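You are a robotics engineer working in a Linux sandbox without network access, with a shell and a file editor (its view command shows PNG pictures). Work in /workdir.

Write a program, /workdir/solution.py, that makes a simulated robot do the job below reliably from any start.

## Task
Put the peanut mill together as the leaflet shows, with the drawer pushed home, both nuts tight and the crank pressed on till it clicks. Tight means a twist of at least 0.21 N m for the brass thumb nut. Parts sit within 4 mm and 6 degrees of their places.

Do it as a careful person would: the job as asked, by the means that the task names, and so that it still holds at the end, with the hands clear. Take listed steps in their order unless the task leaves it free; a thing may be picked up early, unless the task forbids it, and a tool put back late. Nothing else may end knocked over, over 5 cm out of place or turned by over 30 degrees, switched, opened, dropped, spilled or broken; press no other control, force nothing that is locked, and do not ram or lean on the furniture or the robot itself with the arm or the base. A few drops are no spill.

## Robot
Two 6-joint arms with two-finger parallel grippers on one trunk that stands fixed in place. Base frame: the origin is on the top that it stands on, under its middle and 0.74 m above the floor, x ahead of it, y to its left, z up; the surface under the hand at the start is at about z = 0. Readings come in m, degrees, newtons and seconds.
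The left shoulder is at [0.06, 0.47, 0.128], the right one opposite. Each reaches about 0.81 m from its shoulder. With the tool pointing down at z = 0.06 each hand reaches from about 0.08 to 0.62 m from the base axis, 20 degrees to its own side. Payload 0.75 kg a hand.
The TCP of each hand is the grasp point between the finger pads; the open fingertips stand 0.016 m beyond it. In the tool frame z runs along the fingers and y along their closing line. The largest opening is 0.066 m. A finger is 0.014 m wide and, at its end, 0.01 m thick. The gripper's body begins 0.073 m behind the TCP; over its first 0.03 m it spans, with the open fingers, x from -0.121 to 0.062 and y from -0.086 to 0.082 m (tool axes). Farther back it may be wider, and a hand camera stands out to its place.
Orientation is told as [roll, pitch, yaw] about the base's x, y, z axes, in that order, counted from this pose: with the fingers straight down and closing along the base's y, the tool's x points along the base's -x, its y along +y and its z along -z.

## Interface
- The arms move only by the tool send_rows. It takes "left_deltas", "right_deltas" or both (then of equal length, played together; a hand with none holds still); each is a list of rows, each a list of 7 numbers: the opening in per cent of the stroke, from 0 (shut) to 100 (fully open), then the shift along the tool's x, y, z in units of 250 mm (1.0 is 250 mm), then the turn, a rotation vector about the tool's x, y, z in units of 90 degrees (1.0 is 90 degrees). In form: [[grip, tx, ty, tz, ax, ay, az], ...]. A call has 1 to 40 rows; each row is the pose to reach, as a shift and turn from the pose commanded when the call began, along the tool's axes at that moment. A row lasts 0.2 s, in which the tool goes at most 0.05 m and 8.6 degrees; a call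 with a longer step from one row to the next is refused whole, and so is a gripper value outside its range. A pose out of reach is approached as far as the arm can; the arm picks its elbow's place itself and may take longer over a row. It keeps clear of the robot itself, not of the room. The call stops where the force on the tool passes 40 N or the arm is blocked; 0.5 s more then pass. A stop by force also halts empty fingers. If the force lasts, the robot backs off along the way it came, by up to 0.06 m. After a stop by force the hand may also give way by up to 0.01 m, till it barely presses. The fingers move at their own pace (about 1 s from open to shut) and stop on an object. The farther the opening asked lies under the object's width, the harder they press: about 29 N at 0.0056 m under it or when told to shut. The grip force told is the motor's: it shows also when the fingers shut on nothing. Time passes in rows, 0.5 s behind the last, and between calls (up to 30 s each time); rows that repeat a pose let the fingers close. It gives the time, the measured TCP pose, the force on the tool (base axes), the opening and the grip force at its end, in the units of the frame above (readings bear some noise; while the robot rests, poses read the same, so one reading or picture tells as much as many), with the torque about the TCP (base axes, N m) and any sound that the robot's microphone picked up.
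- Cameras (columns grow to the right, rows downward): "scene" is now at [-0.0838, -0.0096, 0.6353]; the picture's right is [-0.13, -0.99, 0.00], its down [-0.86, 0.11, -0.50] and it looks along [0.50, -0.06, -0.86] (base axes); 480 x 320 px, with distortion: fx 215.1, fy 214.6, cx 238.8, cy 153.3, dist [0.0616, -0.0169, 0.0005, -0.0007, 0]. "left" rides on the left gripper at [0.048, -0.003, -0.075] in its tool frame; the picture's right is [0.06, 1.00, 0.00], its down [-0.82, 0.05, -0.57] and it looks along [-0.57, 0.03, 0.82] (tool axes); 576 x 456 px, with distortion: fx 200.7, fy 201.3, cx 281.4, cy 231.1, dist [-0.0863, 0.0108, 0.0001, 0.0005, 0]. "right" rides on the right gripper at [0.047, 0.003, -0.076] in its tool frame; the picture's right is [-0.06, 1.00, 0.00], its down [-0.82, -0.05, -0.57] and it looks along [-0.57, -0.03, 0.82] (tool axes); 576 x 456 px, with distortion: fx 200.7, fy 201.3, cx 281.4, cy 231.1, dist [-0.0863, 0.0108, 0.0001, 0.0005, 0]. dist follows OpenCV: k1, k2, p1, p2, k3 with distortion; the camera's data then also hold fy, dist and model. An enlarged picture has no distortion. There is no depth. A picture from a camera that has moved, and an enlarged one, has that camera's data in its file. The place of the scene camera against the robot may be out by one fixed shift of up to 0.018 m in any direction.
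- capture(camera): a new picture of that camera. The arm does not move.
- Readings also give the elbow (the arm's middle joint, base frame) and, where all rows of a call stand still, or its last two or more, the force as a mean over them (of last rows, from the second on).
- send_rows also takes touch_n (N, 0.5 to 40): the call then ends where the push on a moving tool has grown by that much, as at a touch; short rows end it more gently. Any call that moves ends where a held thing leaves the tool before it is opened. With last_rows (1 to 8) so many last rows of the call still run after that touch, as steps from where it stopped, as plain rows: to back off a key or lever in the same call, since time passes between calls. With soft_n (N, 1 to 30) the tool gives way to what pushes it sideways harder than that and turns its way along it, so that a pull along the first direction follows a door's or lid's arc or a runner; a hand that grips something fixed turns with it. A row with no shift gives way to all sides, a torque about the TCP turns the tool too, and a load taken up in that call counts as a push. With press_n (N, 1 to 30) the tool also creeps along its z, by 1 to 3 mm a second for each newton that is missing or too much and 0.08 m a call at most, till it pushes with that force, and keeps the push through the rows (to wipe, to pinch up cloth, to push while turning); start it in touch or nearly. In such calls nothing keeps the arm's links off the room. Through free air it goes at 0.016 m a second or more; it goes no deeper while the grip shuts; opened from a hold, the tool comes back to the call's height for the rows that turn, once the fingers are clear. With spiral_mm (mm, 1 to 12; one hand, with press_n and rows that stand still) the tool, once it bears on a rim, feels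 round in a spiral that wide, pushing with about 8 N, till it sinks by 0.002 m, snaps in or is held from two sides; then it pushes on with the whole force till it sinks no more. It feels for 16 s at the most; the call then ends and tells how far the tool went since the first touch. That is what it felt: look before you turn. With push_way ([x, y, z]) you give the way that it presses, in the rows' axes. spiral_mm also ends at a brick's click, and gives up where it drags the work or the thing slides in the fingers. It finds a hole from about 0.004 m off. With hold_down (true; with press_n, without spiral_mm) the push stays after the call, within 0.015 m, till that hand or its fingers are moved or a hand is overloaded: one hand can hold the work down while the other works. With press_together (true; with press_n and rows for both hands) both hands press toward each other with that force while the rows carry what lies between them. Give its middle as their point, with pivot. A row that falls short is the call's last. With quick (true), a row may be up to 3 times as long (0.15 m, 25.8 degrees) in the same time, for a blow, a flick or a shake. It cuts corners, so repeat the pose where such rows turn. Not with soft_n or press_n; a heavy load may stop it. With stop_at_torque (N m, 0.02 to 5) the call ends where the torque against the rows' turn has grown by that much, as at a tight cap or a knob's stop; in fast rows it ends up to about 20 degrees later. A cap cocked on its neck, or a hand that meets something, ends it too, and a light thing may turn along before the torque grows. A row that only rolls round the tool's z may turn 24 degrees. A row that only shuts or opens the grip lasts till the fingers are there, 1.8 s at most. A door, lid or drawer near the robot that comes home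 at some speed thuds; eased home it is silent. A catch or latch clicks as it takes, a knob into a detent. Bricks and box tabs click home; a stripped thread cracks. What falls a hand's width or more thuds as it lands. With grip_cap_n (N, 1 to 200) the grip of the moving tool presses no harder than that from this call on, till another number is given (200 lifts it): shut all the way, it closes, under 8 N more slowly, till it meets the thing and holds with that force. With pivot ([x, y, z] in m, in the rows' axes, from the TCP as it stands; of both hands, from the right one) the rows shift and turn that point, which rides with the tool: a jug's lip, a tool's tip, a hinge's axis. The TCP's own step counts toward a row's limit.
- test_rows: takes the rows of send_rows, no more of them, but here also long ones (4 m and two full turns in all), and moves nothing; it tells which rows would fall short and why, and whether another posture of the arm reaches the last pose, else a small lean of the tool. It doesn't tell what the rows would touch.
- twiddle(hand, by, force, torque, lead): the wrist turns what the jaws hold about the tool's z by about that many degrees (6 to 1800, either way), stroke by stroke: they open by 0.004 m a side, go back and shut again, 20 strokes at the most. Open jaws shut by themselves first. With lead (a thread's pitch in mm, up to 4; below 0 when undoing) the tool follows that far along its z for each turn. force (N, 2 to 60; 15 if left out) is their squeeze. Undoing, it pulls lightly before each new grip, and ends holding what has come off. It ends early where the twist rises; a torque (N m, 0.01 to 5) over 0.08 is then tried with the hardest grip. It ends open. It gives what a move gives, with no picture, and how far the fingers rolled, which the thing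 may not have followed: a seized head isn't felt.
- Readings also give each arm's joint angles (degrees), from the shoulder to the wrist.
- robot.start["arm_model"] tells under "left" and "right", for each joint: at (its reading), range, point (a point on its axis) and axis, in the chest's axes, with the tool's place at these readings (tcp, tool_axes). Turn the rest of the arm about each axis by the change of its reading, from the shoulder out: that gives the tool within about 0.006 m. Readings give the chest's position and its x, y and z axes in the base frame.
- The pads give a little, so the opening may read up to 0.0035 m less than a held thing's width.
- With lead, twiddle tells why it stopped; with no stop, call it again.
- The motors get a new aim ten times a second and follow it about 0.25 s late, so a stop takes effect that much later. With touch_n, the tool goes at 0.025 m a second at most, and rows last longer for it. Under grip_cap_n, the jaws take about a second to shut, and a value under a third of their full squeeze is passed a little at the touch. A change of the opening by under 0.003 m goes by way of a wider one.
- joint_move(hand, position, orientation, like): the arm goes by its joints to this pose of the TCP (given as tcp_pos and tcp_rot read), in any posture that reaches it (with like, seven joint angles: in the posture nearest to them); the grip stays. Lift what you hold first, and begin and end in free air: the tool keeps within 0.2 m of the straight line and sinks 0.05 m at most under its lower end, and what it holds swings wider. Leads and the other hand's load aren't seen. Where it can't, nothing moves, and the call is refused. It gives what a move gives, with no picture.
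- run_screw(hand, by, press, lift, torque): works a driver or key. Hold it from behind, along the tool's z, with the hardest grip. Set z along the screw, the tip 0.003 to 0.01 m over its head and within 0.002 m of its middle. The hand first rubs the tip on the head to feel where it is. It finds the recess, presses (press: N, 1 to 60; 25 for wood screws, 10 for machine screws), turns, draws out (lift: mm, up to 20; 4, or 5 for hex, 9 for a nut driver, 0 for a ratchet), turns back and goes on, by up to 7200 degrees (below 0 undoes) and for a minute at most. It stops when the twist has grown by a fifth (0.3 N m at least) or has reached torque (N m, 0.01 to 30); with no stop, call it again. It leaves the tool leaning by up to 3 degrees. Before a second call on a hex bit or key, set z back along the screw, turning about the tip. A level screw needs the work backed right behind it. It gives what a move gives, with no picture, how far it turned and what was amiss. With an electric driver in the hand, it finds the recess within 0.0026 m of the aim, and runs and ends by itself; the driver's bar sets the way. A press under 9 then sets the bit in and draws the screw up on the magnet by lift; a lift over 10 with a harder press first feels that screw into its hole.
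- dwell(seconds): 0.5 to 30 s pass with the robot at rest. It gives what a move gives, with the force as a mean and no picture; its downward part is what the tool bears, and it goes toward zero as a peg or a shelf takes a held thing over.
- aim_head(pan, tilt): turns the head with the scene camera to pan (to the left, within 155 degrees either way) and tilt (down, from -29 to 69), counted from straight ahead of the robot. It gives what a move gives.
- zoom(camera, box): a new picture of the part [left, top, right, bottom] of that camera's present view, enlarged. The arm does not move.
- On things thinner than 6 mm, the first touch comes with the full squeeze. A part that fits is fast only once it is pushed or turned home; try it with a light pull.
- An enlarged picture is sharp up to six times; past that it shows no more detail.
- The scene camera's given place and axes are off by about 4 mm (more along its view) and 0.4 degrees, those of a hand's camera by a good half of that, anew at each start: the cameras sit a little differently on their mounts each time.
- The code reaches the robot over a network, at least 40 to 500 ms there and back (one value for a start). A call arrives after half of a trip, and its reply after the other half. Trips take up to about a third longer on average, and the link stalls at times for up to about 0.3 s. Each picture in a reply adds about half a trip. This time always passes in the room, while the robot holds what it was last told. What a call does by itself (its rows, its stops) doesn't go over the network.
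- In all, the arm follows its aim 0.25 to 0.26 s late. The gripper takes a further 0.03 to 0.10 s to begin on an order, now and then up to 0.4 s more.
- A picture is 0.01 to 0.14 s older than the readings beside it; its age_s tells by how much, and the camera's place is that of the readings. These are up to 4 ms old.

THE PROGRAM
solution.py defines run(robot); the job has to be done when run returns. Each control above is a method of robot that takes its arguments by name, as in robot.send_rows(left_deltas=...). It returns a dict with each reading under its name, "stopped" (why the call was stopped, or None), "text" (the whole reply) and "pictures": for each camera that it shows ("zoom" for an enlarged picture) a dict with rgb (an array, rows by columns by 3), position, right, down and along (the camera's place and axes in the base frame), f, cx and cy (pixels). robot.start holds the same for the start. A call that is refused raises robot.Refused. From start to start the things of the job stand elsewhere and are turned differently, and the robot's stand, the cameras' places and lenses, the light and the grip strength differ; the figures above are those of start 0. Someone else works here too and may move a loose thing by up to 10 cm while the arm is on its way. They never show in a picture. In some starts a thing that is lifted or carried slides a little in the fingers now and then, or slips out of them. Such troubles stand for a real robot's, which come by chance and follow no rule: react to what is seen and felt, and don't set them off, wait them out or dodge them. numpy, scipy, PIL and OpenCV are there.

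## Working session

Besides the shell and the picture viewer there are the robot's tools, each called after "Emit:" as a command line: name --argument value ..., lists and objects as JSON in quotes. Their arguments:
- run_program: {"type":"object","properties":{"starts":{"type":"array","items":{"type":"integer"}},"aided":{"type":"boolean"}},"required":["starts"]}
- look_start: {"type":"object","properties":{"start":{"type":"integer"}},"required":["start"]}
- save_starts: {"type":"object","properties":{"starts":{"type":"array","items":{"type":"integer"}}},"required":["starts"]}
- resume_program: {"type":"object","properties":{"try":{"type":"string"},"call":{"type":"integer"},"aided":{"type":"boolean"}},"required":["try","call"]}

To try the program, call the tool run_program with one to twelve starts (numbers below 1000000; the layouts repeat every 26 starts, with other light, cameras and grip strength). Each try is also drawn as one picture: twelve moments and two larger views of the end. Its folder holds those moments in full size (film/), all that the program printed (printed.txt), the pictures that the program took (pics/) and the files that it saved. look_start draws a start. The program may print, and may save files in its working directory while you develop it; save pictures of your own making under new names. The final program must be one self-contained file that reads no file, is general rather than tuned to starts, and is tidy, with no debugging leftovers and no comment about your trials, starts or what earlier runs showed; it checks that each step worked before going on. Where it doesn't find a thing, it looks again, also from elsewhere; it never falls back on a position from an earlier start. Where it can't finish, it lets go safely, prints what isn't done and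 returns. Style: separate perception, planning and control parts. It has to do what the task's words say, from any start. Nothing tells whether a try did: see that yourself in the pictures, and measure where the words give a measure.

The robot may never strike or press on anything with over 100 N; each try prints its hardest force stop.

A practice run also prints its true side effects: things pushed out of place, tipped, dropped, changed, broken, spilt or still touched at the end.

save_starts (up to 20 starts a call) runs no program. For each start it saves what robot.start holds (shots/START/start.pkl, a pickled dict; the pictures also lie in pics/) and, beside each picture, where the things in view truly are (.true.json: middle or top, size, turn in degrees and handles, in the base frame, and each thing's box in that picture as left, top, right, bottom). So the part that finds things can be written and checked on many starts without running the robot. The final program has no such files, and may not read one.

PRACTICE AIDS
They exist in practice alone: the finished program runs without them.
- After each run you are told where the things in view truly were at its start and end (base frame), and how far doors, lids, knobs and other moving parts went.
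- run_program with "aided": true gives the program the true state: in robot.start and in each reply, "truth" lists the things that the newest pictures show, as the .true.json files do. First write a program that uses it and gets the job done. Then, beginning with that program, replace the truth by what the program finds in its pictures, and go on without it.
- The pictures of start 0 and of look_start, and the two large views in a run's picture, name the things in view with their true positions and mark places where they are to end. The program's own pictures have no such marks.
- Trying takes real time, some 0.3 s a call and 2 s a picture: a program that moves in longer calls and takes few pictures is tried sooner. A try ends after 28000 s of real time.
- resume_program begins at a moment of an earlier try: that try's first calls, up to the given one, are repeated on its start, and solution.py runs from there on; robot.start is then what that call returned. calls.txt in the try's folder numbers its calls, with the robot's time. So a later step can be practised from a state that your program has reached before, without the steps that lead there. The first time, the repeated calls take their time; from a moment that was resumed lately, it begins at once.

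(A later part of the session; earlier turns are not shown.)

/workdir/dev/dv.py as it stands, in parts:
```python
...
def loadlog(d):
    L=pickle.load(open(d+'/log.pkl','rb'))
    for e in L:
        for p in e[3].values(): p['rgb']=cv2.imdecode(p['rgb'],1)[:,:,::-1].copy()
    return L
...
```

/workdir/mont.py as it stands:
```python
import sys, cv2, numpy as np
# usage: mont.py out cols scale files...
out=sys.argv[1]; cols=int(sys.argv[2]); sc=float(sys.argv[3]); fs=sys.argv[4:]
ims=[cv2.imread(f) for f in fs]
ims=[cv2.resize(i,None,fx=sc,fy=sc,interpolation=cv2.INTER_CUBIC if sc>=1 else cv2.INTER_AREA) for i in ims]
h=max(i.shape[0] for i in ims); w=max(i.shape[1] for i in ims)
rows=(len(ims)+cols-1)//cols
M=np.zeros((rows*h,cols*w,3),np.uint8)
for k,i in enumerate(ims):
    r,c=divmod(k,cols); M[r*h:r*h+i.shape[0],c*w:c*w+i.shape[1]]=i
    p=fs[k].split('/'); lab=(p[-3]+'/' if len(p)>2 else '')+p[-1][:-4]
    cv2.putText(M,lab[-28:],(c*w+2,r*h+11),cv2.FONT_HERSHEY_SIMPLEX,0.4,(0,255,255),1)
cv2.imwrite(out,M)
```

```bash
cd /workdir/dev; cat shapes.py kin.py dv.py base0.py calib.py; cat ../solution.py
```

```text
# ----------------------------------------------------------------------------
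# Perception: the shapes of the mill's parts (mm)
# ----------------------------------------------------------------------------
# The mill's frame lies on the table under the centre pin; the drawer goes in along +x.
STUD_Y = 83.6
BODY = [box((-90.4, 69.6), (-110.3, 110.3), (0, 12), IRON),
        box((-56.1, 57.6), (-99.6, 99.6), (59.1, 73.1), WALNUT),
        Lathe([(34.6, 73.1), (34.6, 80.2), (29.35, 80.2), (29.35, 73.1)], IRON),
        Lathe([(4, 73.1), (4, 123), (2, 125), (0, 125)], CHROME, rims=(1,), sides=(0,))]
for side in (-1, 1):
    BODY += [box((-56.1, 56), (side * 43.3, side * 96.5), (12, 59.1), WALNUT),
             Lathe([(10, 73.1), (10, 95.5), (0, 95.5)], IRON, (0, side * STUD_Y, 0)),
             Lathe([(4, 95.5), (4, 108), (2.5, 109.5), (0, 109.5)], CHROME, (0, side * STUD_Y, 0),
                   rims=(1,), sides=(0,))]

# A part's frame lies in the middle of its underside; the drawer's lies at the back of its front board.
ALONG_MINUS_X = np.array([[0, 0, -1], [0, 1, 0], [1, 0, 0]])
DRAWER = [box((-7.6, 0), (-47, 47), (0, 45), BEECH),
          box((0, 97), (36.6, 40), (0, 39.7), BEECH), box((0, 97), (-40, -36.6), (0, 39.7), BEECH),
          box((93.6, 97), (-40, 40), (0, 39.7), BEECH), box((0, 97), (-39, 39), (0, 3), BEECH, tracked=False),
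          box((0, 3.4), (-39, 39), (0, 39.7), BEECH, tracked=False),
          Lathe([(4.7, 0), (4.7, 10.7), (9.6, 14.5), (9.6, 23), (8.1, 24.5), (0, 24.5)], BRASS, (-7.6, 0, 26.2),
                ALONG_MINUS_X, rims=(2, 3))]
RING = [Lathe([(28, 0), (28, 22), (19.4, 22), (19.4, 0), (28, 0)], IRON, rims=(0, 1, 2), sides=(0,))]
SPINDLE = [Lathe([(0, 0), (17.3, 0), (17.3, 4), (9, 26), (9, 102), (6, 102), (6, 116.5), (4.5, 118), (0, 118)],
                 CHROME, rims=(1, 4, 6), sides=(2, 3, 5))]
HOPPER = [box((-28, 28), (-95, 95), (0, 4.5), STEEL),
          Lathe([(24, 4.5), (45, 48), (45, 55), (42, 55), (42, 48), (20.2, 4.7), (0, 4.7)], STEEL,
                rims=(2, 3, 5), sides=(0, 1))]
HOPPER += [Lathe([(5, 4.5), (5, 4.6), (0, 4.6)], UNKNOWN, (0, side * STUD_Y, 0), rims=(1,), sides=())
           for side in (-1, 1)]
COVER = [Lathe([(10, 0), (41, 0), (41, 6), (47, 6), (47, 10), (15, 10), (15, 26), (10, 26), (10, 0)], RED,
               rims=(3, 4, 5, 6, 7), sides=(3, 5))]
NUT = [Lathe([(4.3, 0), (9, 0), (9, 6.5), (13.8, 6.5), (13.8, 18), (4.3, 18), (4.3, 0)], BRASS,
             rims=(3, 4, 5), sides=(3,))]
CRANK = [Lathe([(0, 0), (12.9, 0), (12.9, 19.3), (11.9, 20.3), (0, 20.3)], IRON, rims=(1, 2), sides=(1,)),
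         box((-7.4, 7.4), (-77.5, 0), (13.8, 19.5), IRON),
         Lathe([(5.7, 19.5), (7.3, 28.8), (13, 42), (12.7, 49), (10, 53), (0, 54)], WALNUT, (0, -70.2, 0),
               rims=(2, 3, 4), sides=(0, 1, 2))]
# ----------------------------------------------------------------------------
# Planning: arm kinematics
# ----------------------------------------------------------------------------
class Chain:
    """Forward and inverse kinematics of one arm, in the base frame, with six joint angles in radians."""

    MOVING = [0, 1, 3, 4, 5, 6]

    def __init__(self, start, hand):
        model = start["arm_model"][hand]
        chest = Pose(start["chest position"], Rotation.from_matrix(np.array(start["chest axes"]).T).as_matrix())
        self.rest = np.radians(model["at"])[self.MOVING]
        self.limits = np.radians(model["range"])[self.MOVING]
        self.points = chest(np.array(model["point"])[self.MOVING])
        self.axes = unit(np.array(model["axis"])[self.MOVING] @ chest.R.T)
        self.tool = chest * Pose(model["tcp"], Rotation.from_matrix(np.array(model["tool_axes"]).T).as_matrix())
        self.shoulder = self.points[1]

    def links(self, q):
        """The tool's pose and each joint's point and axis."""
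        turns = Rotation.from_rotvec(self.axes * (q - self.rest)[:, None]).as_matrix()
        R, p = np.eye(3), np.zeros(3)
        points, axes = np.zeros((6, 3)), np.zeros((6, 3))
        for j, turn in enumerate(turns):
            points[j], axes[j] = R @ self.points[j] + p, R @ self.axes[j]
            R = R @ turn
            p = points[j] - R @ self.points[j]
        return Pose(p, R) * self.tool, points, axes

    def forward(self, q):
        return self.links(q)[0]

    def jacobian(self, q):
        tool, points, axes = self.links(q)
        return np.c_[np.cross(axes, tool.p - points), axes].T

    def inverse(self, pose, q):
        """The joint angles nearest to q that give the pose, or None."""
        scale = vec(1, 1, 1, 0.2, 0.2, 0.2)
        for _ in range(40):
            error = pose.minus(self.forward(q)) * scale
            if np.linalg.norm(error) < 1e-6:
                inside = np.all(q > self.limits[:, 0] + 0.02) and np.all(q < self.limits[:, 1] - 0.02)
                return q if inside else None
            J = self.jacobian(q) * scale[:, None]
            step = np.linalg.solve(J.T @ J + 1e-6 * np.eye(6), J.T @ error)
            q = q + step * min(1.0, 0.4 / np.abs(step).max())
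        return None
import numpy as np, cv2, pickle, json, glob, os, sys
from scipy.spatial.transform import Rotation
exec(open('/workdir/dev/geo.py').read())
def loadpic(path):
    p=json.load(open(path[:-4]+'.json')); p['rgb']=cv2.imread(path)[:,:,::-1].copy()
    for k in ('position','right','down','along'): p[k]=np.array(p[k])
    return p
def campose(p): return Pose(p['position'],np.c_[p['right'],p['down'],p['along']])
from scipy.spatial import ConvexHull
for _f in ('mat','solids','edges'): exec(open(f'/workdir/dev/{_f}.py').read())
def draw(view, things, others=(), scale=1.0, img=None, col=(0,255,0), spacing=4):
    if img is None: img=cv2.resize(view.rgb[:,:,::-1].copy(),None,fx=scale,fy=scale,interpolation=cv2.INTER_CUBIC)
    for t in things:
        o=Outline(view,t,[x for x in list(things)+list(others) if x is not t],spacing=spacing)
        if len(o)==0: continue
        uv,n=o.in_picture(t.pose)
        for p in (uv+0.5)*scale-0.5: cv2.circle(img,(int(p[0]*16),int(p[1]*16)),14,col,-1,cv2.LINE_AA,4)
    return img
def tile(ims,cols,out):
    h=max(i.shape[0] for i in ims); w=max(i.shape[1] for i in ims); rows=(len(ims)+cols-1)//cols
    M=np.zeros((rows*h,cols*w,3),np.uint8)
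    for k,i in enumerate(ims):
        r,c=divmod(k,cols); M[r*h:r*h+i.shape[0],c*w:c*w+i.shape[1]]=i
    cv2.imwrite(out,M)
def loadlog(d):
    L=pickle.load(open(d+'/log.pkl','rb'))
    for e in L:
        for p in e[3].values(): p['rgb']=cv2.imdecode(p['rgb'],1)[:,:,::-1].copy()
    return L
def shots(L):
    """groups of hand pictures taken without moving: (hand, readings, [pics])"""
    out=[];cur=None
    for name,k,r,pics,last in L:
        if name in('capture','zoom'):
            p=list(pics.values())[0]
            if cur is None or cur[0]!=k['camera']: cur=(k['camera'],last,[]); out.append(cur)
            cur[2].append(p)
        else: cur=None
    return out
def readpose(r,h): return Pose(r[h+'_tcp_pos'],Rotation.from_euler('xyz',r[h+'_tcp_rot'],degrees=True).as_matrix()@TOOL_DOWN)
np.set_printoptions(suppress=True,precision=2,linewidth=170)
exec(open('/workdir/dev/kin.py').read())
def qread(r,h): return np.radians(r[h+'_joint angles'])[Chain.MOVING]
import numpy as np, pickle, time
from scipy.spatial.transform import Rotation as Rot
R0 = np.diag([-1.0, 1.0, -1.0])
def rpy(r,p,y): return Rot.from_euler('xyz',[r,p,y],degrees=True).as_matrix()@R0
class Rig:
    def __init__(s, robot):
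        s.robot=robot; s.last=robot.start; s.grip={'left':100,'right':100}; s.log=[]
    def call(s,name,**k):
        r=getattr(s.robot,name)(**k)
        if 'left_tcp_pos' in r: s.last=r
        s.log.append((name,k,{a:b for a,b in r.items() if a!='pictures'},{c:{a:b for a,b in p.items()} for c,p in (r.get('pictures') or {}).items()}, {a:b for a,b in s.last.items() if a not in('pictures','text')}))
        return r
    def pose(s,h): return np.array(s.last[h+'_tcp_pos']), rpy(*s.last[h+'_tcp_rot'])
    def rows(s,h,dp,dr,step=0.03,ang=6,hold=1):
        n=int(max(1,np.ceil(np.linalg.norm(dp)/step),np.ceil(np.degrees(np.linalg.norm(dr))/ang)))
        rows=[[s.grip[h],*(dp*k/n/0.25),*(dr*k/n/(np.pi/2))] for k in range(1,n+1)]
        return [[float(x) for x in r] for r in rows+[rows[-1]]*hold]
    def step(s,h,p,R,step=0.03,**k):
        p0,Rc=s.pose(h)
        dp=Rc.T@(np.array(p)-p0); dr=Rot.from_matrix(Rc.T@R).as_rotvec()
        return s.call('send_rows',**{h+'_deltas':s.rows(h,dp,dr,step)},**k)
    def goto(s,h,p,R,n=2,**k):
        for i in range(n):
            r=s.step(h,p,R,**k)
            p0,Rc=s.pose(h)
            print(h,'err mm',np.round((p0-p)*1000,1),'deg',np.round(np.degrees(Rot.from_matrix(Rc@R.T).as_rotvec()),1),r['stopped'],s.last[h+'_force'],s.last[h+'_joint angles'], list((r.get('pictures') or {}).keys()), r['clock'])
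        return r
    def save(s):
        import cv2
        out=[]
        for name,k,r,pics,last in s.log:
            pp={}
            for c,p in pics.items():
                p=dict(p); p['rgb']=cv2.imencode('.png',np.asarray(p['rgb'])[:,:,::-1])[1]; pp[c]=p
            out.append((name,k,r,pp,last))
        pickle.dump(out,open('log.pkl','wb'))
exec(open('/workdir/dev/dv.py').read())
def gen(solids, eye_local, counts):
    it=iter(counts); pcs=[p for s in solids for p in s.outline(eye_local, lambda l: next(it))]
    return np.concatenate([p for p,_ in pcs])
def calibrate(make, dims, free, groups, reaches=(5,4,3,3,2,2), ground=None, sig=3.0):
    """groups: list of dict(views, pose, others, prior)"""
    dims=dict(dims); nf=len(free); d0=np.array([dims[k] for k in free],float)
    for reach in reaches:
        rows=[];offs=[];ws=[]; solids=make(dims); pert=[make({**dims,k:dims[k]+0.02}) for k in free]
        for gi,g in enumerate(groups):
            pose=g['pose']
            for v in g['views']:
                t=Thing(solids,pose); o=Outline(v,t,g.get('others',()),ground)
                if len(o)<3: continue
                uv,n,found,val=o.search(pose,reach)
                eye=pose.inv()(v.pose.p); pixel=max(np.linalg.norm(pose.p-v.pose.p),0.06)/v.f[0]; counts=[]
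                def cnt(l): counts.append(int(np.clip(l/(pixel*6.0),3,90))); return counts[-1]
                [p for s in solids for p in s.outline(eye,cnt)]
                J=np.zeros((len(o),nf+6*len(groups)))
                for j,ps in enumerate(pert):
                    try: J[:,j]=np.sum((v.project(pose(gen(ps,eye,counts)[o.index]))-uv)*n,1)/0.02
                    except Exception: pass
                J[:,:nf][np.abs(J[:,:nf])>50]=0
                J[:,nf+6*gi:nf+6*gi+6]=pose_jacobian(v,pose(o.local),n,pose.p)
                rows.append(J);offs.append(found);ws.append(o.weight*val**2/(val**2+EDGE_STEP**2))
        J,offs,ws=map(np.concatenate,(rows,offs,ws)); step=np.zeros(J.shape[1])
        K=np.diag(np.r_[np.ones(nf)/sig**2,np.tile([1/.02**2]*3+[1/.1**2]*3,len(groups))])
        drift=np.r_[np.array([dims[k] for k in free])-d0,np.zeros(6*len(groups))]
        for sc in (1,.6,.4,.3,.3,.3,.3):
            w=ws/(1+((offs-J@step)/max(reach*sc,.7))**2)**2/2.0**2
            H=(J.T*w)@J+K; step=np.linalg.solve(H,J.T@(w*offs)-K@drift)
        for j,k in enumerate(free): dims[k]+=step[j]
        for gi,g in enumerate(groups): g['pose']=g['pose'].nudged(step[nf+6*gi:nf+6*gi+6])
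        sup=np.sum(ws*(np.abs(offs-J@step)<1.3))/len(ws)
    sd=np.sqrt(np.diag(np.linalg.inv(H)))
    print('support %.2f'%sup, ', '.join('%s=%.2f(%.2f)'%(k,dims[k],sd[j]) for j,k in enumerate(free)))
    return dims
def fingers(T,gap):
    out=[]
    g=gap*500
    for s in(-1,1):
        out.append(Block([(x,s*(g+y),z) for x,y,z in [(-8,-1,20),(12,-1,20),(-8,4,20),(12,4,20),(-18,-1,-70),(20,-1,-70),(-18,30,-30),(20,30,-30),(-18,40,-70),(20,40,-70)]],FINGER))
    return Thing(out,T)
import numpy as np, pickle, time
from scipy.spatial.transform import Rotation as Rot
R0 = np.diag([-1.0, 1.0, -1.0])
def rpy(r,p,y): return Rot.from_euler('xyz',[r,p,y],degrees=True).as_matrix()@R0
class Rig:
    def __init__(s, robot):
        s.robot=robot; s.last=robot.start; s.grip={'left':100,'right':100}; s.log=[]
    def call(s,name,**k):
        r=getattr(s.robot,name)(**k)
        if 'left_tcp_pos' in r: s.last=r
        s.log.append((name,k,{a:b for a,b in r.items() if a!='pictures'},{c:{a:b for a,b in p.items()} for c,p in (r.get('pictures') or {}).items()}, {a:b for a,b in s.last.items() if a not in('pictures','text')}))
        return r
    def pose(s,h): return np.array(s.last[h+'_tcp_pos']), rpy(*s.last[h+'_tcp_rot'])
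    def rows(s,h,dp,dr,step=0.03,ang=6,hold=1):
        n=int(max(1,np.ceil(np.linalg.norm(dp)/step),np.ceil(np.degrees(np.linalg.norm(dr))/ang)))
        rows=[[s.grip[h],*(dp*k/n/0.25),*(dr*k/n/(np.pi/2))] for k in range(1,n+1)]
        return [[float(x) for x in r] for r in rows+[rows[-1]]*hold]
    def step(s,h,p,R,step=0.03,**k):
        p0,Rc=s.pose(h)
        dp=Rc.T@(np.array(p)-p0); dr=Rot.from_matrix(Rc.T@R).as_rotvec()
        return s.call('send_rows',**{h+'_deltas':s.rows(h,dp,dr,step)},**k)
    def goto(s,h,p,R,n=2,**k):
        for i in range(n):
            r=s.step(h,p,R,**k)
            p0,Rc=s.pose(h)
            print(h,'err mm',np.round((p0-p)*1000,1),'deg',np.round(np.degrees(Rot.from_matrix(Rc@R.T).as_rotvec()),1),r['stopped'],s.last[h+'_force'],s.last[h+'_joint angles'], list((r.get('pictures') or {}).keys()), r['clock'])
        return r
    def save(s):
        import cv2
        out=[]
        for name,k,r,pics,last in s.log:
            pp={}
            for c,p in pics.items():
                p=dict(p); p['rgb']=cv2.imencode('.png',np.asarray(p['rgb'])[:,:,::-1])[1]; pp[c]=p
            out.append((name,k,r,pp,last))
        pickle.dump(out,open('log.pkl','wb'))
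def tool(az, tilt, roll=0):
    return Rot.from_euler('z',az,degrees=True).as_matrix()@Rot.from_euler('y',-tilt,degrees=True).as_matrix()@R0@Rot.from_euler('z',roll,degrees=True).as_matrix()
def run(robot):
    g=Rig(robot)
    try:
        g.goto('right',[0.22,-0.16,0.2],tool(90,50),1)
        for az in (0,-90,-135):
            g.goto('left',[0.22,0.13,0.17],tool(az,0),1)
            g.call('zoom',camera='right',box=[170,110,400,300])
            g.call('zoom',camera='scene',box=[110,40,260,170])
        g.goto('left',[0.22,0.13,0.17],tool(-90,0),1)
        for gr in (100,50,0):
            g.grip['left']=gr; g.grip['right']=gr
            r=g.call('send_rows',left_deltas=[[gr,0,0,0,0,0,0]],right_deltas=[[gr,0,0,0,0,0,0]]); print(r['left_finger_gap'],r['right_finger_gap'],r['left_grip_force'],r['clock'])
            g.call('capture',camera='left'); g.call('zoom',camera='left',box=[180,130,390,300]);g.call('zoom',camera='right',box=[180,130,390,300])
        g.grip={'left':100,'right':100}
        g.goto('right',[0.3,-0.25,0.25],tool(45,0),1)
        g.goto('left',[0.08,0.22,0.15],tool(-100,25),1)
        g.call('capture',camera='left')
        g.call('zoom',camera='scene',box=[170,190,300,300])
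        for az in (0,-90,-45):
          for p in ([0.09,0.05,0.06],[0.06,0.03,0.06],[0.04,0.02,0.06],[0.04,0.02,0.12]):
            p0,Rc=g.pose('left'); R=tool(az,0)
            dp=Rc.T@(np.array(p)-p0); dr=Rot.from_matrix(Rc.T@R).as_rotvec()
            r=g.call('test_rows',left_deltas=g.rows('left',dp,dr)); print(az,p,r['text'][:300])
    finally:
        g.save()
```

View /workdir/start0/pics/000_scene.png

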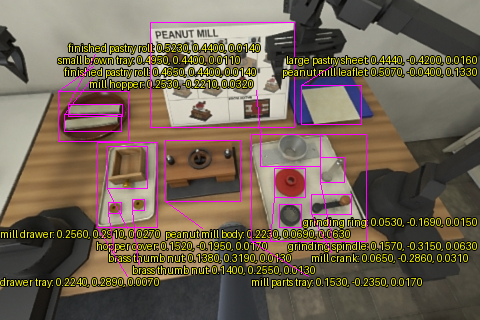

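```bash
cd /workdir; ls runs/00*; ls runs/003_start0/pics runs/004_start0/pics; ls shots/1 shots/1/pics; python3 -c "
import json;d=json.load(open('shots/1/pics/000_scene.true.json'));print(json.dumps(d)[:5000])"; cat runs/005_start0/calls.txt | head -20
```

```text
runs/002_start0:
calls.txt
film
film.png
pics
printed.txt
solution.py

runs/003_start0:
calls.txt
film
film.png
log.pkl
pics
printed.txt
solution.py

runs/004_start0:
calls.txt
film
film.png
log.pkl
pics
printed.txt
solution.py

runs/005_start0:
calls.txt
film
film.png
log.pkl
pics
printed.txt
solution.py
runs/003_start0/pics:
000_left.json
000_left.png
000_right.json
000_right.png
000_scene.json
000_scene.png
004_right.json
004_right.png
009_right.json
009_right.png
010_scene.json
010_scene.png
011_zoom.json
011_zoom.png
015_right.json
015_right.png
020_right.json
020_right.png
025_right.json
025_right.png
026_scene.json
026_scene.png

runs/004_start0/pics:
000_left.json
000_left.png
000_right.json
000_right.png
000_scene.json
000_scene.png
002_left.json
002_left.png
003_zoom.json
003_zoom.png
004_zoom.json
004_zoom.png
007_left.json
007_left.png
008_zoom.json
008_zoom.png
009_zoom.json
009_zoom.png
012_left.json
012_left.png
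013_zoom.json
013_zoom.png
014_zoom.json
014_zoom.png
017_left.json
017_left.png
018_zoom.json
018_zoom.png
019_zoom.json
019_zoom.png
021_left.json
021_left.png
022_zoom.json
022_zoom.png
024_zoom.json
024_zoom.png
026_left.json
026_left.png
027_zoom.json
027_zoom.png
028_zoom.json
028_zoom.png
031_left.json
031_left.png
032_zoom.json
032_zoom.png
033_zoom.json
033_zoom.png
111_left.json
111_left.png
112_zoom.json
112_zoom.png
113_zoom.json
113_zoom.png
116_left.json
116_left.png
117_zoom.json
117_zoom.png
118_zoom.json
118_zoom.png
121_left.json
121_left.png
122_zoom.json
122_zoom.png
123_zoom.json
123_zoom.png
125_left.json
125_left.png
126_zoom.json
126_zoom.png
127_zoom.json
127_zoom.png
131_right.json
131_right.png
132_zoom.json
132_zoom.png
133_zoom.json
133_zoom.png
134_zoom.json
134_zoom.png
137_right.json
137_right.png
138_zoom.json
138_zoom.png
139_zoom.json
139_zoom.png
140_zoom.json
140_zoom.png
142_right.json
142_right.png
143_zoom.json
143_zoom.png
144_zoom.json
144_zoom.png
145_zoom.json
145_zoom.png
148_right.json
148_right.png
149_zoom.json
149_zoom.png
150_zoom.json
150_zoom.png
152_right.json
152_right.png
153_zoom.json
153_zoom.png
154_zoom.json
154_zoom.png
156_zoom.json
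156_zoom.png
157_zoom.json
157_zoom.png
159_right.json
159_right.png
160_zoom.json
160_zoom.png
161_zoom.json
161_zoom.png
162_zoom.json
162_zoom.png
163_zoom.json
163_zoom.png
shots/1:
pics
start.pkl

shots/1/pics:
000_left.json
000_left.png
000_left.true.json
000_right.json
000_right.png
000_right.true.json
000_scene.json
000_scene.png
000_scene.true.json
{"time_s": 0.0, "things": [{"name": "peanut mill body", "centre": [0.236, 0.06, 0.063], "size": [0.22, 0.16, 0.125], "yaw": -77.0, "tilt": 0, "foot_top_z": [0.0, 0.125], "box": [182, 121, 252, 180]}, {"name": "mill drawer", "centre": [0.214, 0.291, 0.027], "size": [0.094, 0.129, 0.045], "yaw": -85.0, "tilt": 0, "foot_top_z": [0.004, 0.049], "box": [127, 137, 163, 176]}, {"name": "grinding ring", "centre": [0.067, -0.158, 0.015], "size": [0.056, 0.056, 0.022], "yaw": -98.0, "tilt": 0, "foot_top_z": [0.004, 0.026], "box": [275, 187, 294, 206]}, {"name": "grinding spindle", "centre": [0.144, -0.32, 0.063], "size": [0.035, 0.035, 0.118], "yaw": -98.0, "tilt": 0, "foot_top_z": [0.004, 0.122], "box": [323, 157, 347, 178]}, {"name": "mill hopper", "centre": [0.255, -0.244, 0.032], "size": [0.19, 0.091, 0.055], "yaw": -98.0, "tilt": 0, "foot_top_z": [0.004, 0.059], "box": [274, 126, 328, 154]}, {"name": "hopper cover", "centre": [0.16, -0.201, 0.017], "size": [0.094, 0.094, 0.026], "yaw": -98.0, "tilt": 0, "foot_top_z": [0.004, 0.03], "box": [279, 157, 307, 183]}, {"name": "brass thumb nut", "centre": [0.095, 0.313, 0.013], "size": [0.028, 0.028, 0.018], "yaw": -85.0, "tilt": 0, "foot_top_z": [0.004, 0.022], "box": [128, 188, 139, 198]}, {"name": "brass thumb nut", "centre": [0.1, 0.249, 0.013], "size": [0.028, 0.028, 0.018], "yaw": -85.0, "tilt": 0, "foot_top_z": [0.004, 0.022], "box": [149, 185, 160, 195]}, {"name": "mill crank",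 "centre": [0.06, -0.275, 0.031], "size": [0.096, 0.026, 0.054], "yaw": -98.0, "tilt": 0, "foot_top_z": [0.004, 0.058], "box": [305, 191, 344, 202]}, {"name": "peanut mill leaflet", "centre": [0.453, 0.084, 0.133], "size": [0.42, 0.193, 0.265], "yaw": -90.0, "tilt": 0, "foot_top_z": [0.0, 0.265], "box": [129, 30, 271, 126]}, {"name": "mill parts tray", "centre": [0.155, -0.241, 0.017], "size": [0.27, 0.31, 0.034], "yaw": -98.0, "tilt": 0, "foot_top_z": [0.0, 0.034], "box": [262, 129, 354, 223]}, {"name": "large pastry sheet", "centre": [0.444, -0.42, 0.016], "corners": [[0.529, -0.505, 0.016], [0.529, -0.335, 0.016], [0.359, -0.335, 0.016], [0.359, -0.505, 0.016]], "top_z": 0.016, "box": [311, 85, 365, 120]}, {"name": "drawer tray", "centre": [0.182, 0.288, 0.007], "size": [0.15, 0.26, 0.014], "yaw": -85.0, "tilt": 0, "foot_top_z": [0.0, 0.014], "box": [118, 134, 173, 209]}, {"name": "blue pastry board", "centre": [0.48, -0.42, 0.008], "size": [0.28, 0.22, 0.016], "yaw": -90.0, "tilt": 0, "foot_top_z": [0.0, 0.016], "box": [294, 75, 378, 120]}]}
1 4.4 s send_rows
2 8.3 s send_rows
3 8.7 s zoom
4 9.3 s zoom
5 13.5 s send_rows
6 13.9 s zoom
7 14.5 s zoom
8 17.4 s send_rows
9 17.8 s zoom
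10 18.3 s zoom
11 21.2 s send_rows
12 22.4 s send_rows
13 22.7 s capture
14 23.3 s zoom
15 23.9 s zoom
16 25.5 s send_rows
17 25.9 s capture
18 26.5 s zoom
19 27.1 s zoom
20 29.1 s send_rows
```

```bash
cd /workdir; ls runs/002_start0/pics; python3 mont.py /tmp/m1.png 3 0.9 runs/004_start0/pics/{003_zoom,008_zoom,013_zoom,018_zoom,132_zoom,133_zoom,138_zoom,143_zoom,144_zoom}.png; python3 mont.py /tmp/m2.png 3 1 runs/002_start0/pics/*zoom.png
```

```text
000_left.json
000_left.png
000_right.json
000_right.png
000_scene.json
000_scene.png
001_zoom.json
001_zoom.png
002_zoom.json
002_zoom.png
003_zoom.json
003_zoom.png
004_zoom.json
004_zoom.png
005_zoom.json
005_zoom.png
006_zoom.json
006_zoom.png
007_zoom.json
007_zoom.png
008_zoom.json
008_zoom.png
009_zoom.json
009_zoom.png
010_zoom.json
010_zoom.png
012_zoom.json
012_zoom.png
```

View /tmp/m1.png

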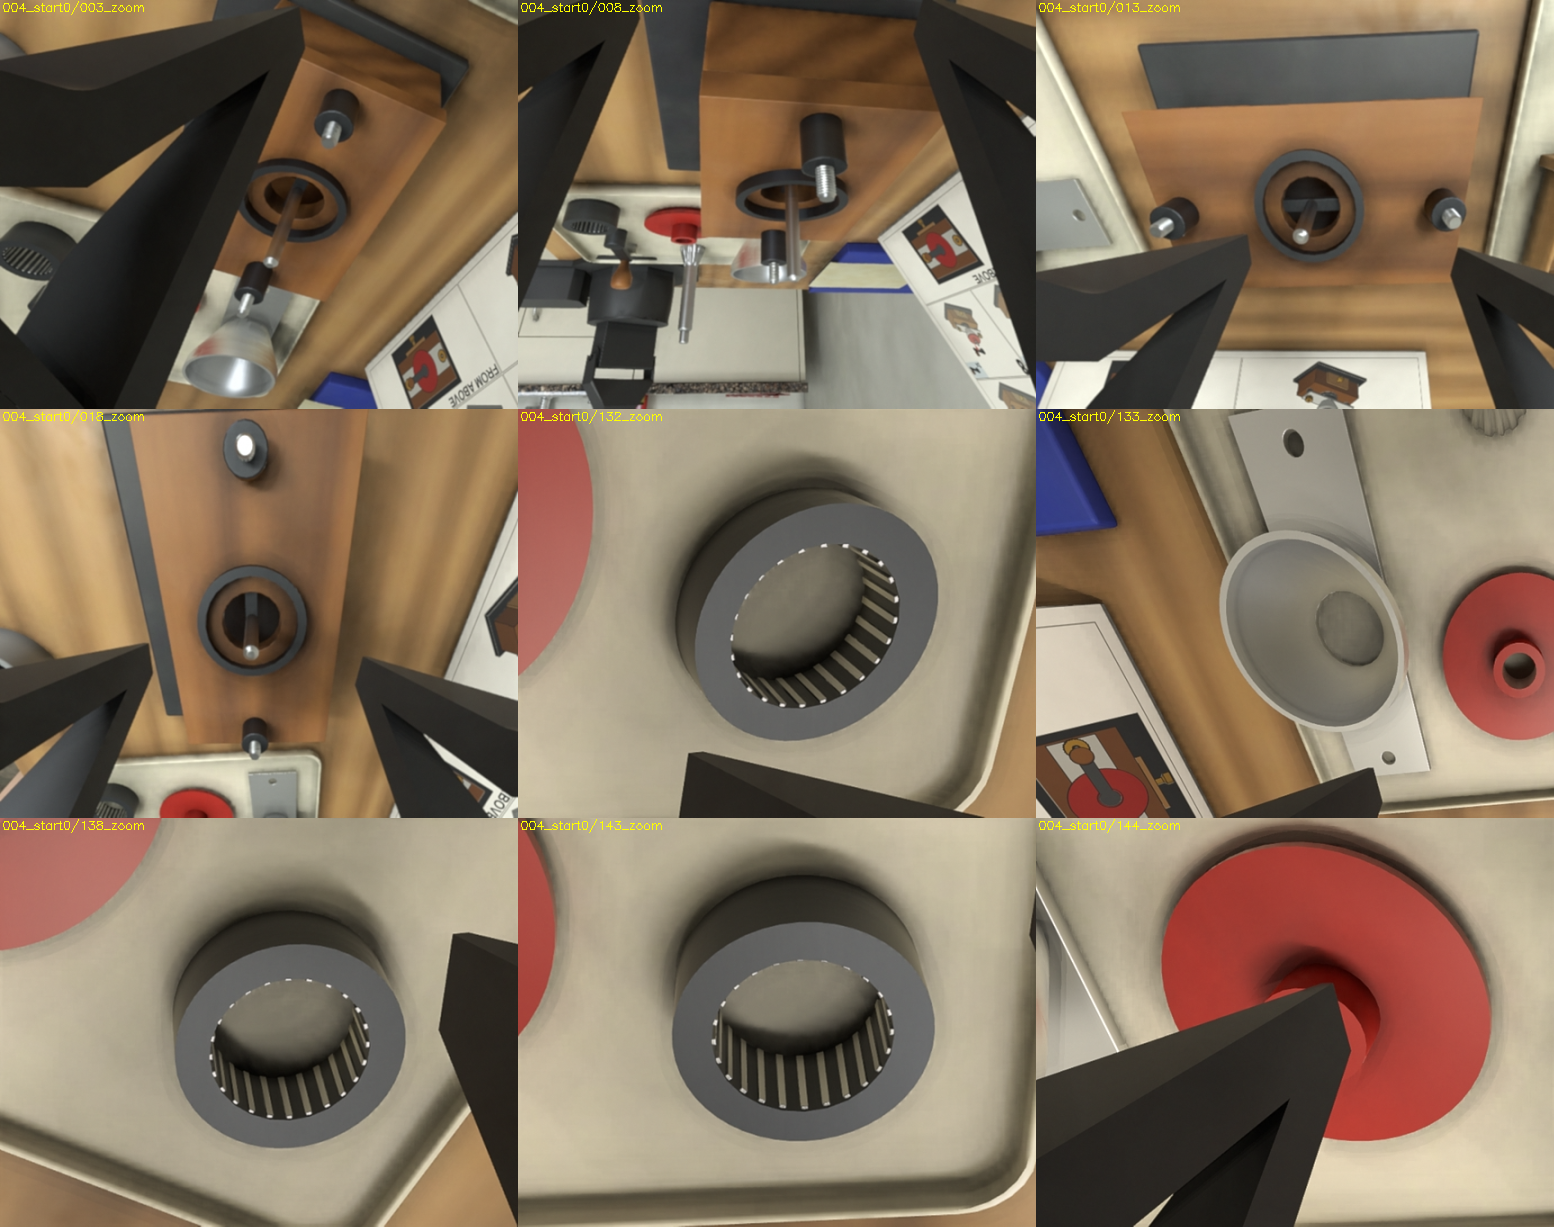

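View /tmp/m2.png

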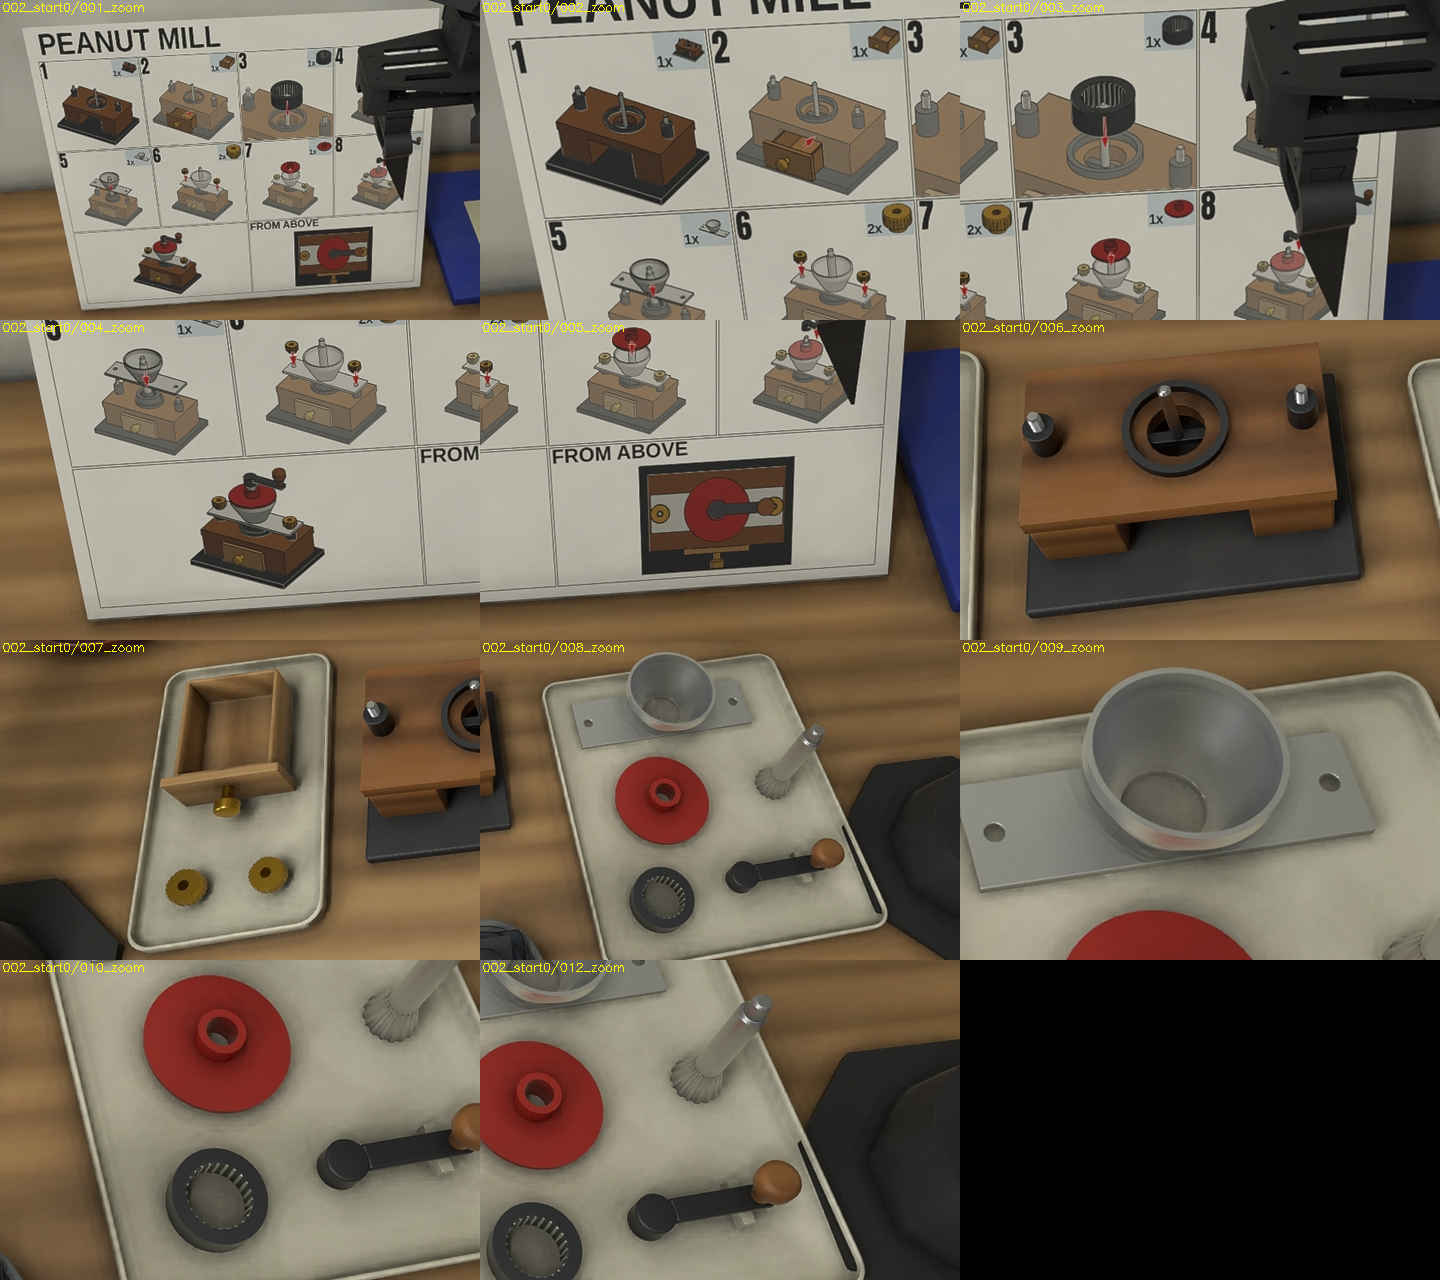

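```bash
cd /workdir; cat dev/cal_fing.py; python3 - <<'E'
exec(open('/workdir/dev/dv.py').read())
s=pickle.load(open('shots/0/start.pkl','rb'))
print(s.keys()); 
for c,p in s['pictures'].items(): print(c,{k:v for k,v in p.items() if k!='rgb'})
print(s['arm_model']['left'])
L=loadlog('runs/005_start0')
for e in L[:4]: print(e[0],e[2]['text'],{c:{k:v for k,v in p.items() if k!='rgb'} for c,p in e[3].items()})
E
python3 mont.py /tmp/m1.png 3 0.9 runs/005_start0/pics/{003_zoom,006_zoom,009_zoom,013_left,014_zoom,022_zoom}.png
```

```text
exec(open('/workdir/dev/calib.py').read())
def mk(gap):
    def make(d):
        out=[]
        for s in(-1,1):
            g=gap*500
            c=[(d['xa'],d['y0'],d['zt']),(d['xb'],d['y0'],d['zt']),(d['xa'],d['y1'],d['zt']),(d['xb'],d['y1'],d['zt']),
               (d['xc'],d['y2'],-15),(d['xd'],d['y2'],-15),(d['xc'],d['y3'],-15),(d['xd'],d['y3'],-15)]
            out.append(Block([(x,s*(g+y),z) for x,y,z in c],IRON,[(0,1),(1,3),(0,4),(3,7),(1,5)]))
        return out
    return make
dims=dict(xa=-2,xb=8,y0=0,y1=1.5,zt=18,xc=-15,xd=17,y2=3.5,y3=14)
if __name__=='__main__':
    import itertools
    G=[]
    for s in range(13):
        st=pickle.load(open(f'shots/{s}/start.pkl','rb'))
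        for h in('left','right'):
            T=readpose(st,h); G.append(dict(views=[View(st['pictures'][h],T.inv())],gaps=[st[h+'_finger_gap']],pose=Pose(),s=s,h=h))
    S=shots(loadlog('runs/005_start0'))
    for k,h in((0,'left'),(1,'right')):
        for i in((6,8) if h=='left' else (7,9)):
            _,r,pics=S[i]; G[k]['views'].append(View(pics[-1],readpose(r,h).inv())); G[k]['gaps'].append(r[h+'_finger_gap'])
    from scipy.optimize import least_squares
    keys=list(dims); d0=np.array([dims[k] for k in keys],float)
    for reach in(9,7,5,4,3,3,2):
        rows=[];offs=[];ws=[]
        for gi,g in enumerate(G):
            for v,gap in zip(g['views'],g['gaps']):
                make=mk(gap); sol=make(dims); pose=g['pose']; o=Outline(v,Thing(sol,pose),(),TABLE,spacing=3)
                uv,n,found,val=o.search(pose,reach*(v.f[0]/200)**.7)
                eye=pose.inv()(v.pose.p); pixel=max(np.linalg.norm(pose.p-v.pose.p),0.06)/v.f[0]; counts=[]
                def cnt(l): counts.append(int(np.clip(l/(pixel*3.0),3,90))); return counts[-1]
                [p for s in sol for p in s.outline(eye,cnt)]
                J=np.zeros((len(o),9+3*len(G)))
                for j,k in enumerate(keys): J[:,j]=np.sum((v.project(pose(gen(make({**dims,k:dims[k]+.02}),eye,counts)[o.index]))-uv)*n,1)/.02
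                J[:,9+3*gi:12+3*gi]=pose_jacobian(v,pose(o.local),n,pose.p)[:,:3]/1000
                rows.append(J);offs.append(found);ws.append(o.weight*val**2/(val**2+.3**2))
        J,offs,ws=map(np.concatenate,(rows,offs,ws)); step=np.zeros(J.shape[1])
        K=np.diag(np.r_[np.ones(9)/2**2,np.ones(3*len(G))/2**2]); drift=np.r_[np.array([dims[k] for k in keys])-d0,np.concatenate([g['pose'].p*1000 for g in G])]
        for sc in(1,.6,.4,.3,.3):
            w=ws/(1+((offs-J@step)/max(reach*sc,.7))**2)**2/1.0**2; H=(J.T*w)@J+K; step=np.linalg.solve(H,J.T@(w*offs)-K@drift)
        for j,k in enumerate(keys): dims[k]+=step[j]
        for gi,g in enumerate(G): g['pose']=g['pose'].shifted(step[9+3*gi:12+3*gi]/1000)
    sd=np.sqrt(np.diag(np.linalg.inv(H))); print(np.mean(np.abs(offs-J@step)<1),', '.join('%s=%.2f(%.2f)'%(k,dims[k],sd[j]) for j,k in enumerate(keys)))
    for g in G: print(g['s'],g['h'],g['pose'].p*1000,g['views'][0].pose.p*1000,g['views'][0].f[0])
    tile([draw(G[k]['views'][i],[Thing(mk(G[k]['gaps'][i])(dims),G[k]['pose'])],spacing=8) for k,i in((0,1),(0,2),(1,1))],3,'/tmp/a.png')
dict_keys(['stopped', 'text', 'clock', 'left_tcp_pos', 'left_tcp_rot', 'left_force', 'left_wrist_torque', 'left_finger_gap', 'left_grip_force', 'left_joint angles', 'left_elbow', 'right_tcp_pos', 'right_tcp_rot', 'right_force', 'right_wrist_torque', 'right_finger_gap', 'right_grip_force', 'right_joint angles', 'right_elbow', 'chest position', 'chest axes', 'head pan, tilt', 'pictures', 'arm_model'])
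scene {'position': array([-0.08, -0.01,  0.64]), 'right': array([-0.13, -0.99,  0.  ]), 'down': array([-0.86,  0.11, -0.5 ]), 'along': array([ 0.5 , -0.06, -0.86]), 'f': 215.1, 'cx': 238.8, 'cy': 153.3, 'fy': 214.6, 'dist': array([ 0.06, -0.02,  0.  , -0.  ,  0.  ]), 'model': 'radial', 'age_s': 0.029}
right {'position': array([ 0.25, -0.18,  0.36]), 'right': array([ 0.06,  1.  , -0.02]), 'down': array([ 0.82, -0.04,  0.57]), 'along': array([ 0.56, -0.05, -0.82]), 'f': 200.7, 'cx': 281.4, 'cy': 231.1, 'fy': 201.3, 'dist': array([-0.09,  0.01,  0.  ,  0.  ,  0.  ]), 'model': 'radial', 'age_s': 0.024}
left {'position': array([0.35, 0.47, 0.35]), 'right': array([-0.06,  1.  ,  0.  ]), 'down': array([0.83, 0.05, 0.56]), 'along': array([ 0.56,  0.04, -0.83]), 'f': 200.7, 'cx': 281.4, 'cy': 231.1, 'fy': 201.3, 'dist': array([-0.09,  0.01,  0.  ,  0.  ,  0.  ]), 'model': 'radial', 'age_s': 0.029}
{'at': [0.11, -3.15, 0.0, 85.31, -0.12, 99.02, 0.12], 'range': [[-175.0, 175.0], [-104.0, 70.0], [0.0, 0.0], [2.0, 178.0], [-175.0, 175.0], [-105.0, 126.0], [-175.0, 175.0]], 'point': [[0.06, 0.47, -0.048], [0.06, 0.47, 0.0], [0.06, 0.47, 0.0], [0.103, 0.4699, 0.3029], [0.3011, 0.4695, 0.3301], [0.4002, 0.4693, 0.3438], [0.398, 0.4695, 0.239]], 'axis': [[0.0, 0.0, -1.0], [0.002, 1.0, 0.0], [0.0, 0.0, 0.0], [0.002, 1.0, 0.0], [-0.9907, 0.0019, -0.1364], [0.0017, 1.0, 0.002], [0.0206, -0.0021, 0.9998]], 'slides': [False, False, False, False, False, False, False], 'tcp': [0.3961, 0.4697, 0.1441], 'tool_axes': [[-0.9998, -0.0013, 0.0198], [-0.0012, 1.0, 0.0021], [-0.0198, 0.0021, -0.9998]]}
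send_rows clock: 4.4
left_tcp_pos: [0.3963, 0.4696, 0.2722]
left_tcp_rot: [0.1, 1.1, 0.1]
left_force: [-0.4, -0.3, -0.2]
left_wrist_torque: [0.03, -0.07, 0.01]
left_finger_gap: 0.0662
left_grip_force: 0.0
left_joint angles: [0.1, -3.1, 0.0, 85.3, -0.1, 99.0, 0.1]
left_elbow: [0.1042, 0.4704, 0.4291]
right_tcp_pos: [0.2194, -0.1598, 0.2041]
right_tcp_rot: [-1.1, -50.6, 91.0]
right_force: [-0.7, 0.4, 1.8]
right_wrist_torque: [-0.03, 0.02, 0.06]
right_finger_gap: 0.066
right_grip_force: 0.0
right_joint angles: [44.6, -22.9, 0.0, 131.7, 52.2, 43.8, -76.3]
right_elbow: [0.0164, -0.515, 0.4297]
right joints allow a turn about the tool's z of: [250.0, -100.0]
chest position: [0.0, -0.0, 0.128]
chest axes: [[1.0, 0.0, 0.0], [0.0, 1.0, 0.0], [0.0, 0.0, 1.0]]
head pan, tilt: [-7.2, 59.7] {}
send_rows clock: 8.3
left_tcp_pos: [0.2206, 0.1347, 0.1656]
left_tcp_rot: [1.3, 0.0, -0.1]
left_force: [-1.0, 4.8, -2.0]
left_wrist_torque: [0.02, 0.04, -0.03]
left_finger_gap: 0.0662
left_grip_force: 0.0
left_joint angles: [64.7, 4.2, 0.0, 96.9, -0.5, 80.1, 64.6]
left_elbow: [0.0933, 0.3973, 0.4229]
right_tcp_pos: [0.2192, -0.1601, 0.2032]
right_tcp_rot: [-1.0, -50.6, 90.9]
right_force: [0.0, -0.4, 1.2]
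right_wrist_torque: [0.01, 0.07, 0.06]
right_finger_gap: 0.066
right_grip_force: 0.1
right_joint angles: [44.6, -22.9, 0.0, 131.8, 52.2, 43.8, -76.3]
right_elbow: [0.0164, -0.515, 0.4297]
left joints allow a turn about the tool's z of: [240.0, -110.0]
chest position: [0.0, -0.0, 0.128]
chest axes: [[1.0, 0.0, 0.0], [0.0, 1.0, 0.0], [0.0, 0.0, 1.0]]
head pan, tilt: [-7.2, 59.7] {}
zoom 2.27 times; it has an f, cx and cy of its own {'zoom': {'position': array([ 0.22, -0.25,  0.22]), 'right': array([-1.  ,  0.04,  0.04]), 'down': array([0.04, 0.08, 1.  ]), 'along': array([ 0.03,  1.  , -0.08]), 'f': 455.3, 'cx': 279.0, 'cy': 291.9, 'age_s': 0.051}}
zoom 2.49 times; it has an f, cx and cy of its own {'zoom': {'position': array([-0.08, -0.01,  0.64]), 'right': array([-0.13, -0.99,  0.  ]), 'down': array([-0.86,  0.11, -0.5 ]), 'along': array([ 0.5 , -0.06, -0.86]), 'f': 535.2, 'cx': 370.5, 'cy': 278.2, 'age_s': 0.047}}[ WARN:0@0.018] global loadsave.cpp:275 findDecoder imread_('runs/005_start0/pics/003_zoom.png'): can't open/read file: check file path/integrity
[ WARN:0@0.018] global loadsave.cpp:275 findDecoder imread_('runs/005_start0/pics/006_zoom.png'): can't open/read file: check file path/integrity
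[ WARN:0@0.031] global loadsave.cpp:275 findDecoder imread_('runs/005_start0/pics/013_left.png'): can't open/read file: check file path/integrity
[ WARN:0@0.031] global loadsave.cpp:275 findDecoder imread_('runs/005_start0/pics/014_zoom.png'): can't open/read file: check file path/integrity
Traceback (most recent call last):
  File "/workdir/mont.py", line 5, in <module>
    ims=[cv2.resize(i,None,fx=sc,fy=sc,interpolation=cv2.INTER_CUBIC if sc>=1 else cv2.INTER_AREA) for i in ims]
         ~~~~~~~~~~^^^^^^^^^^^^^^^^^^^^^^^^^^^^^^^^^^^^^^^^^^^^^^^^^^^^^^^^^^^^^^^^^^^^^^^^^^^^^^^
cv2.error: OpenCV(4.12.0) /io/opencv/modules/imgproc/src/resize.cpp:4208: error: (-215:Assertion failed) !ssize.empty() in function 'resize'
```

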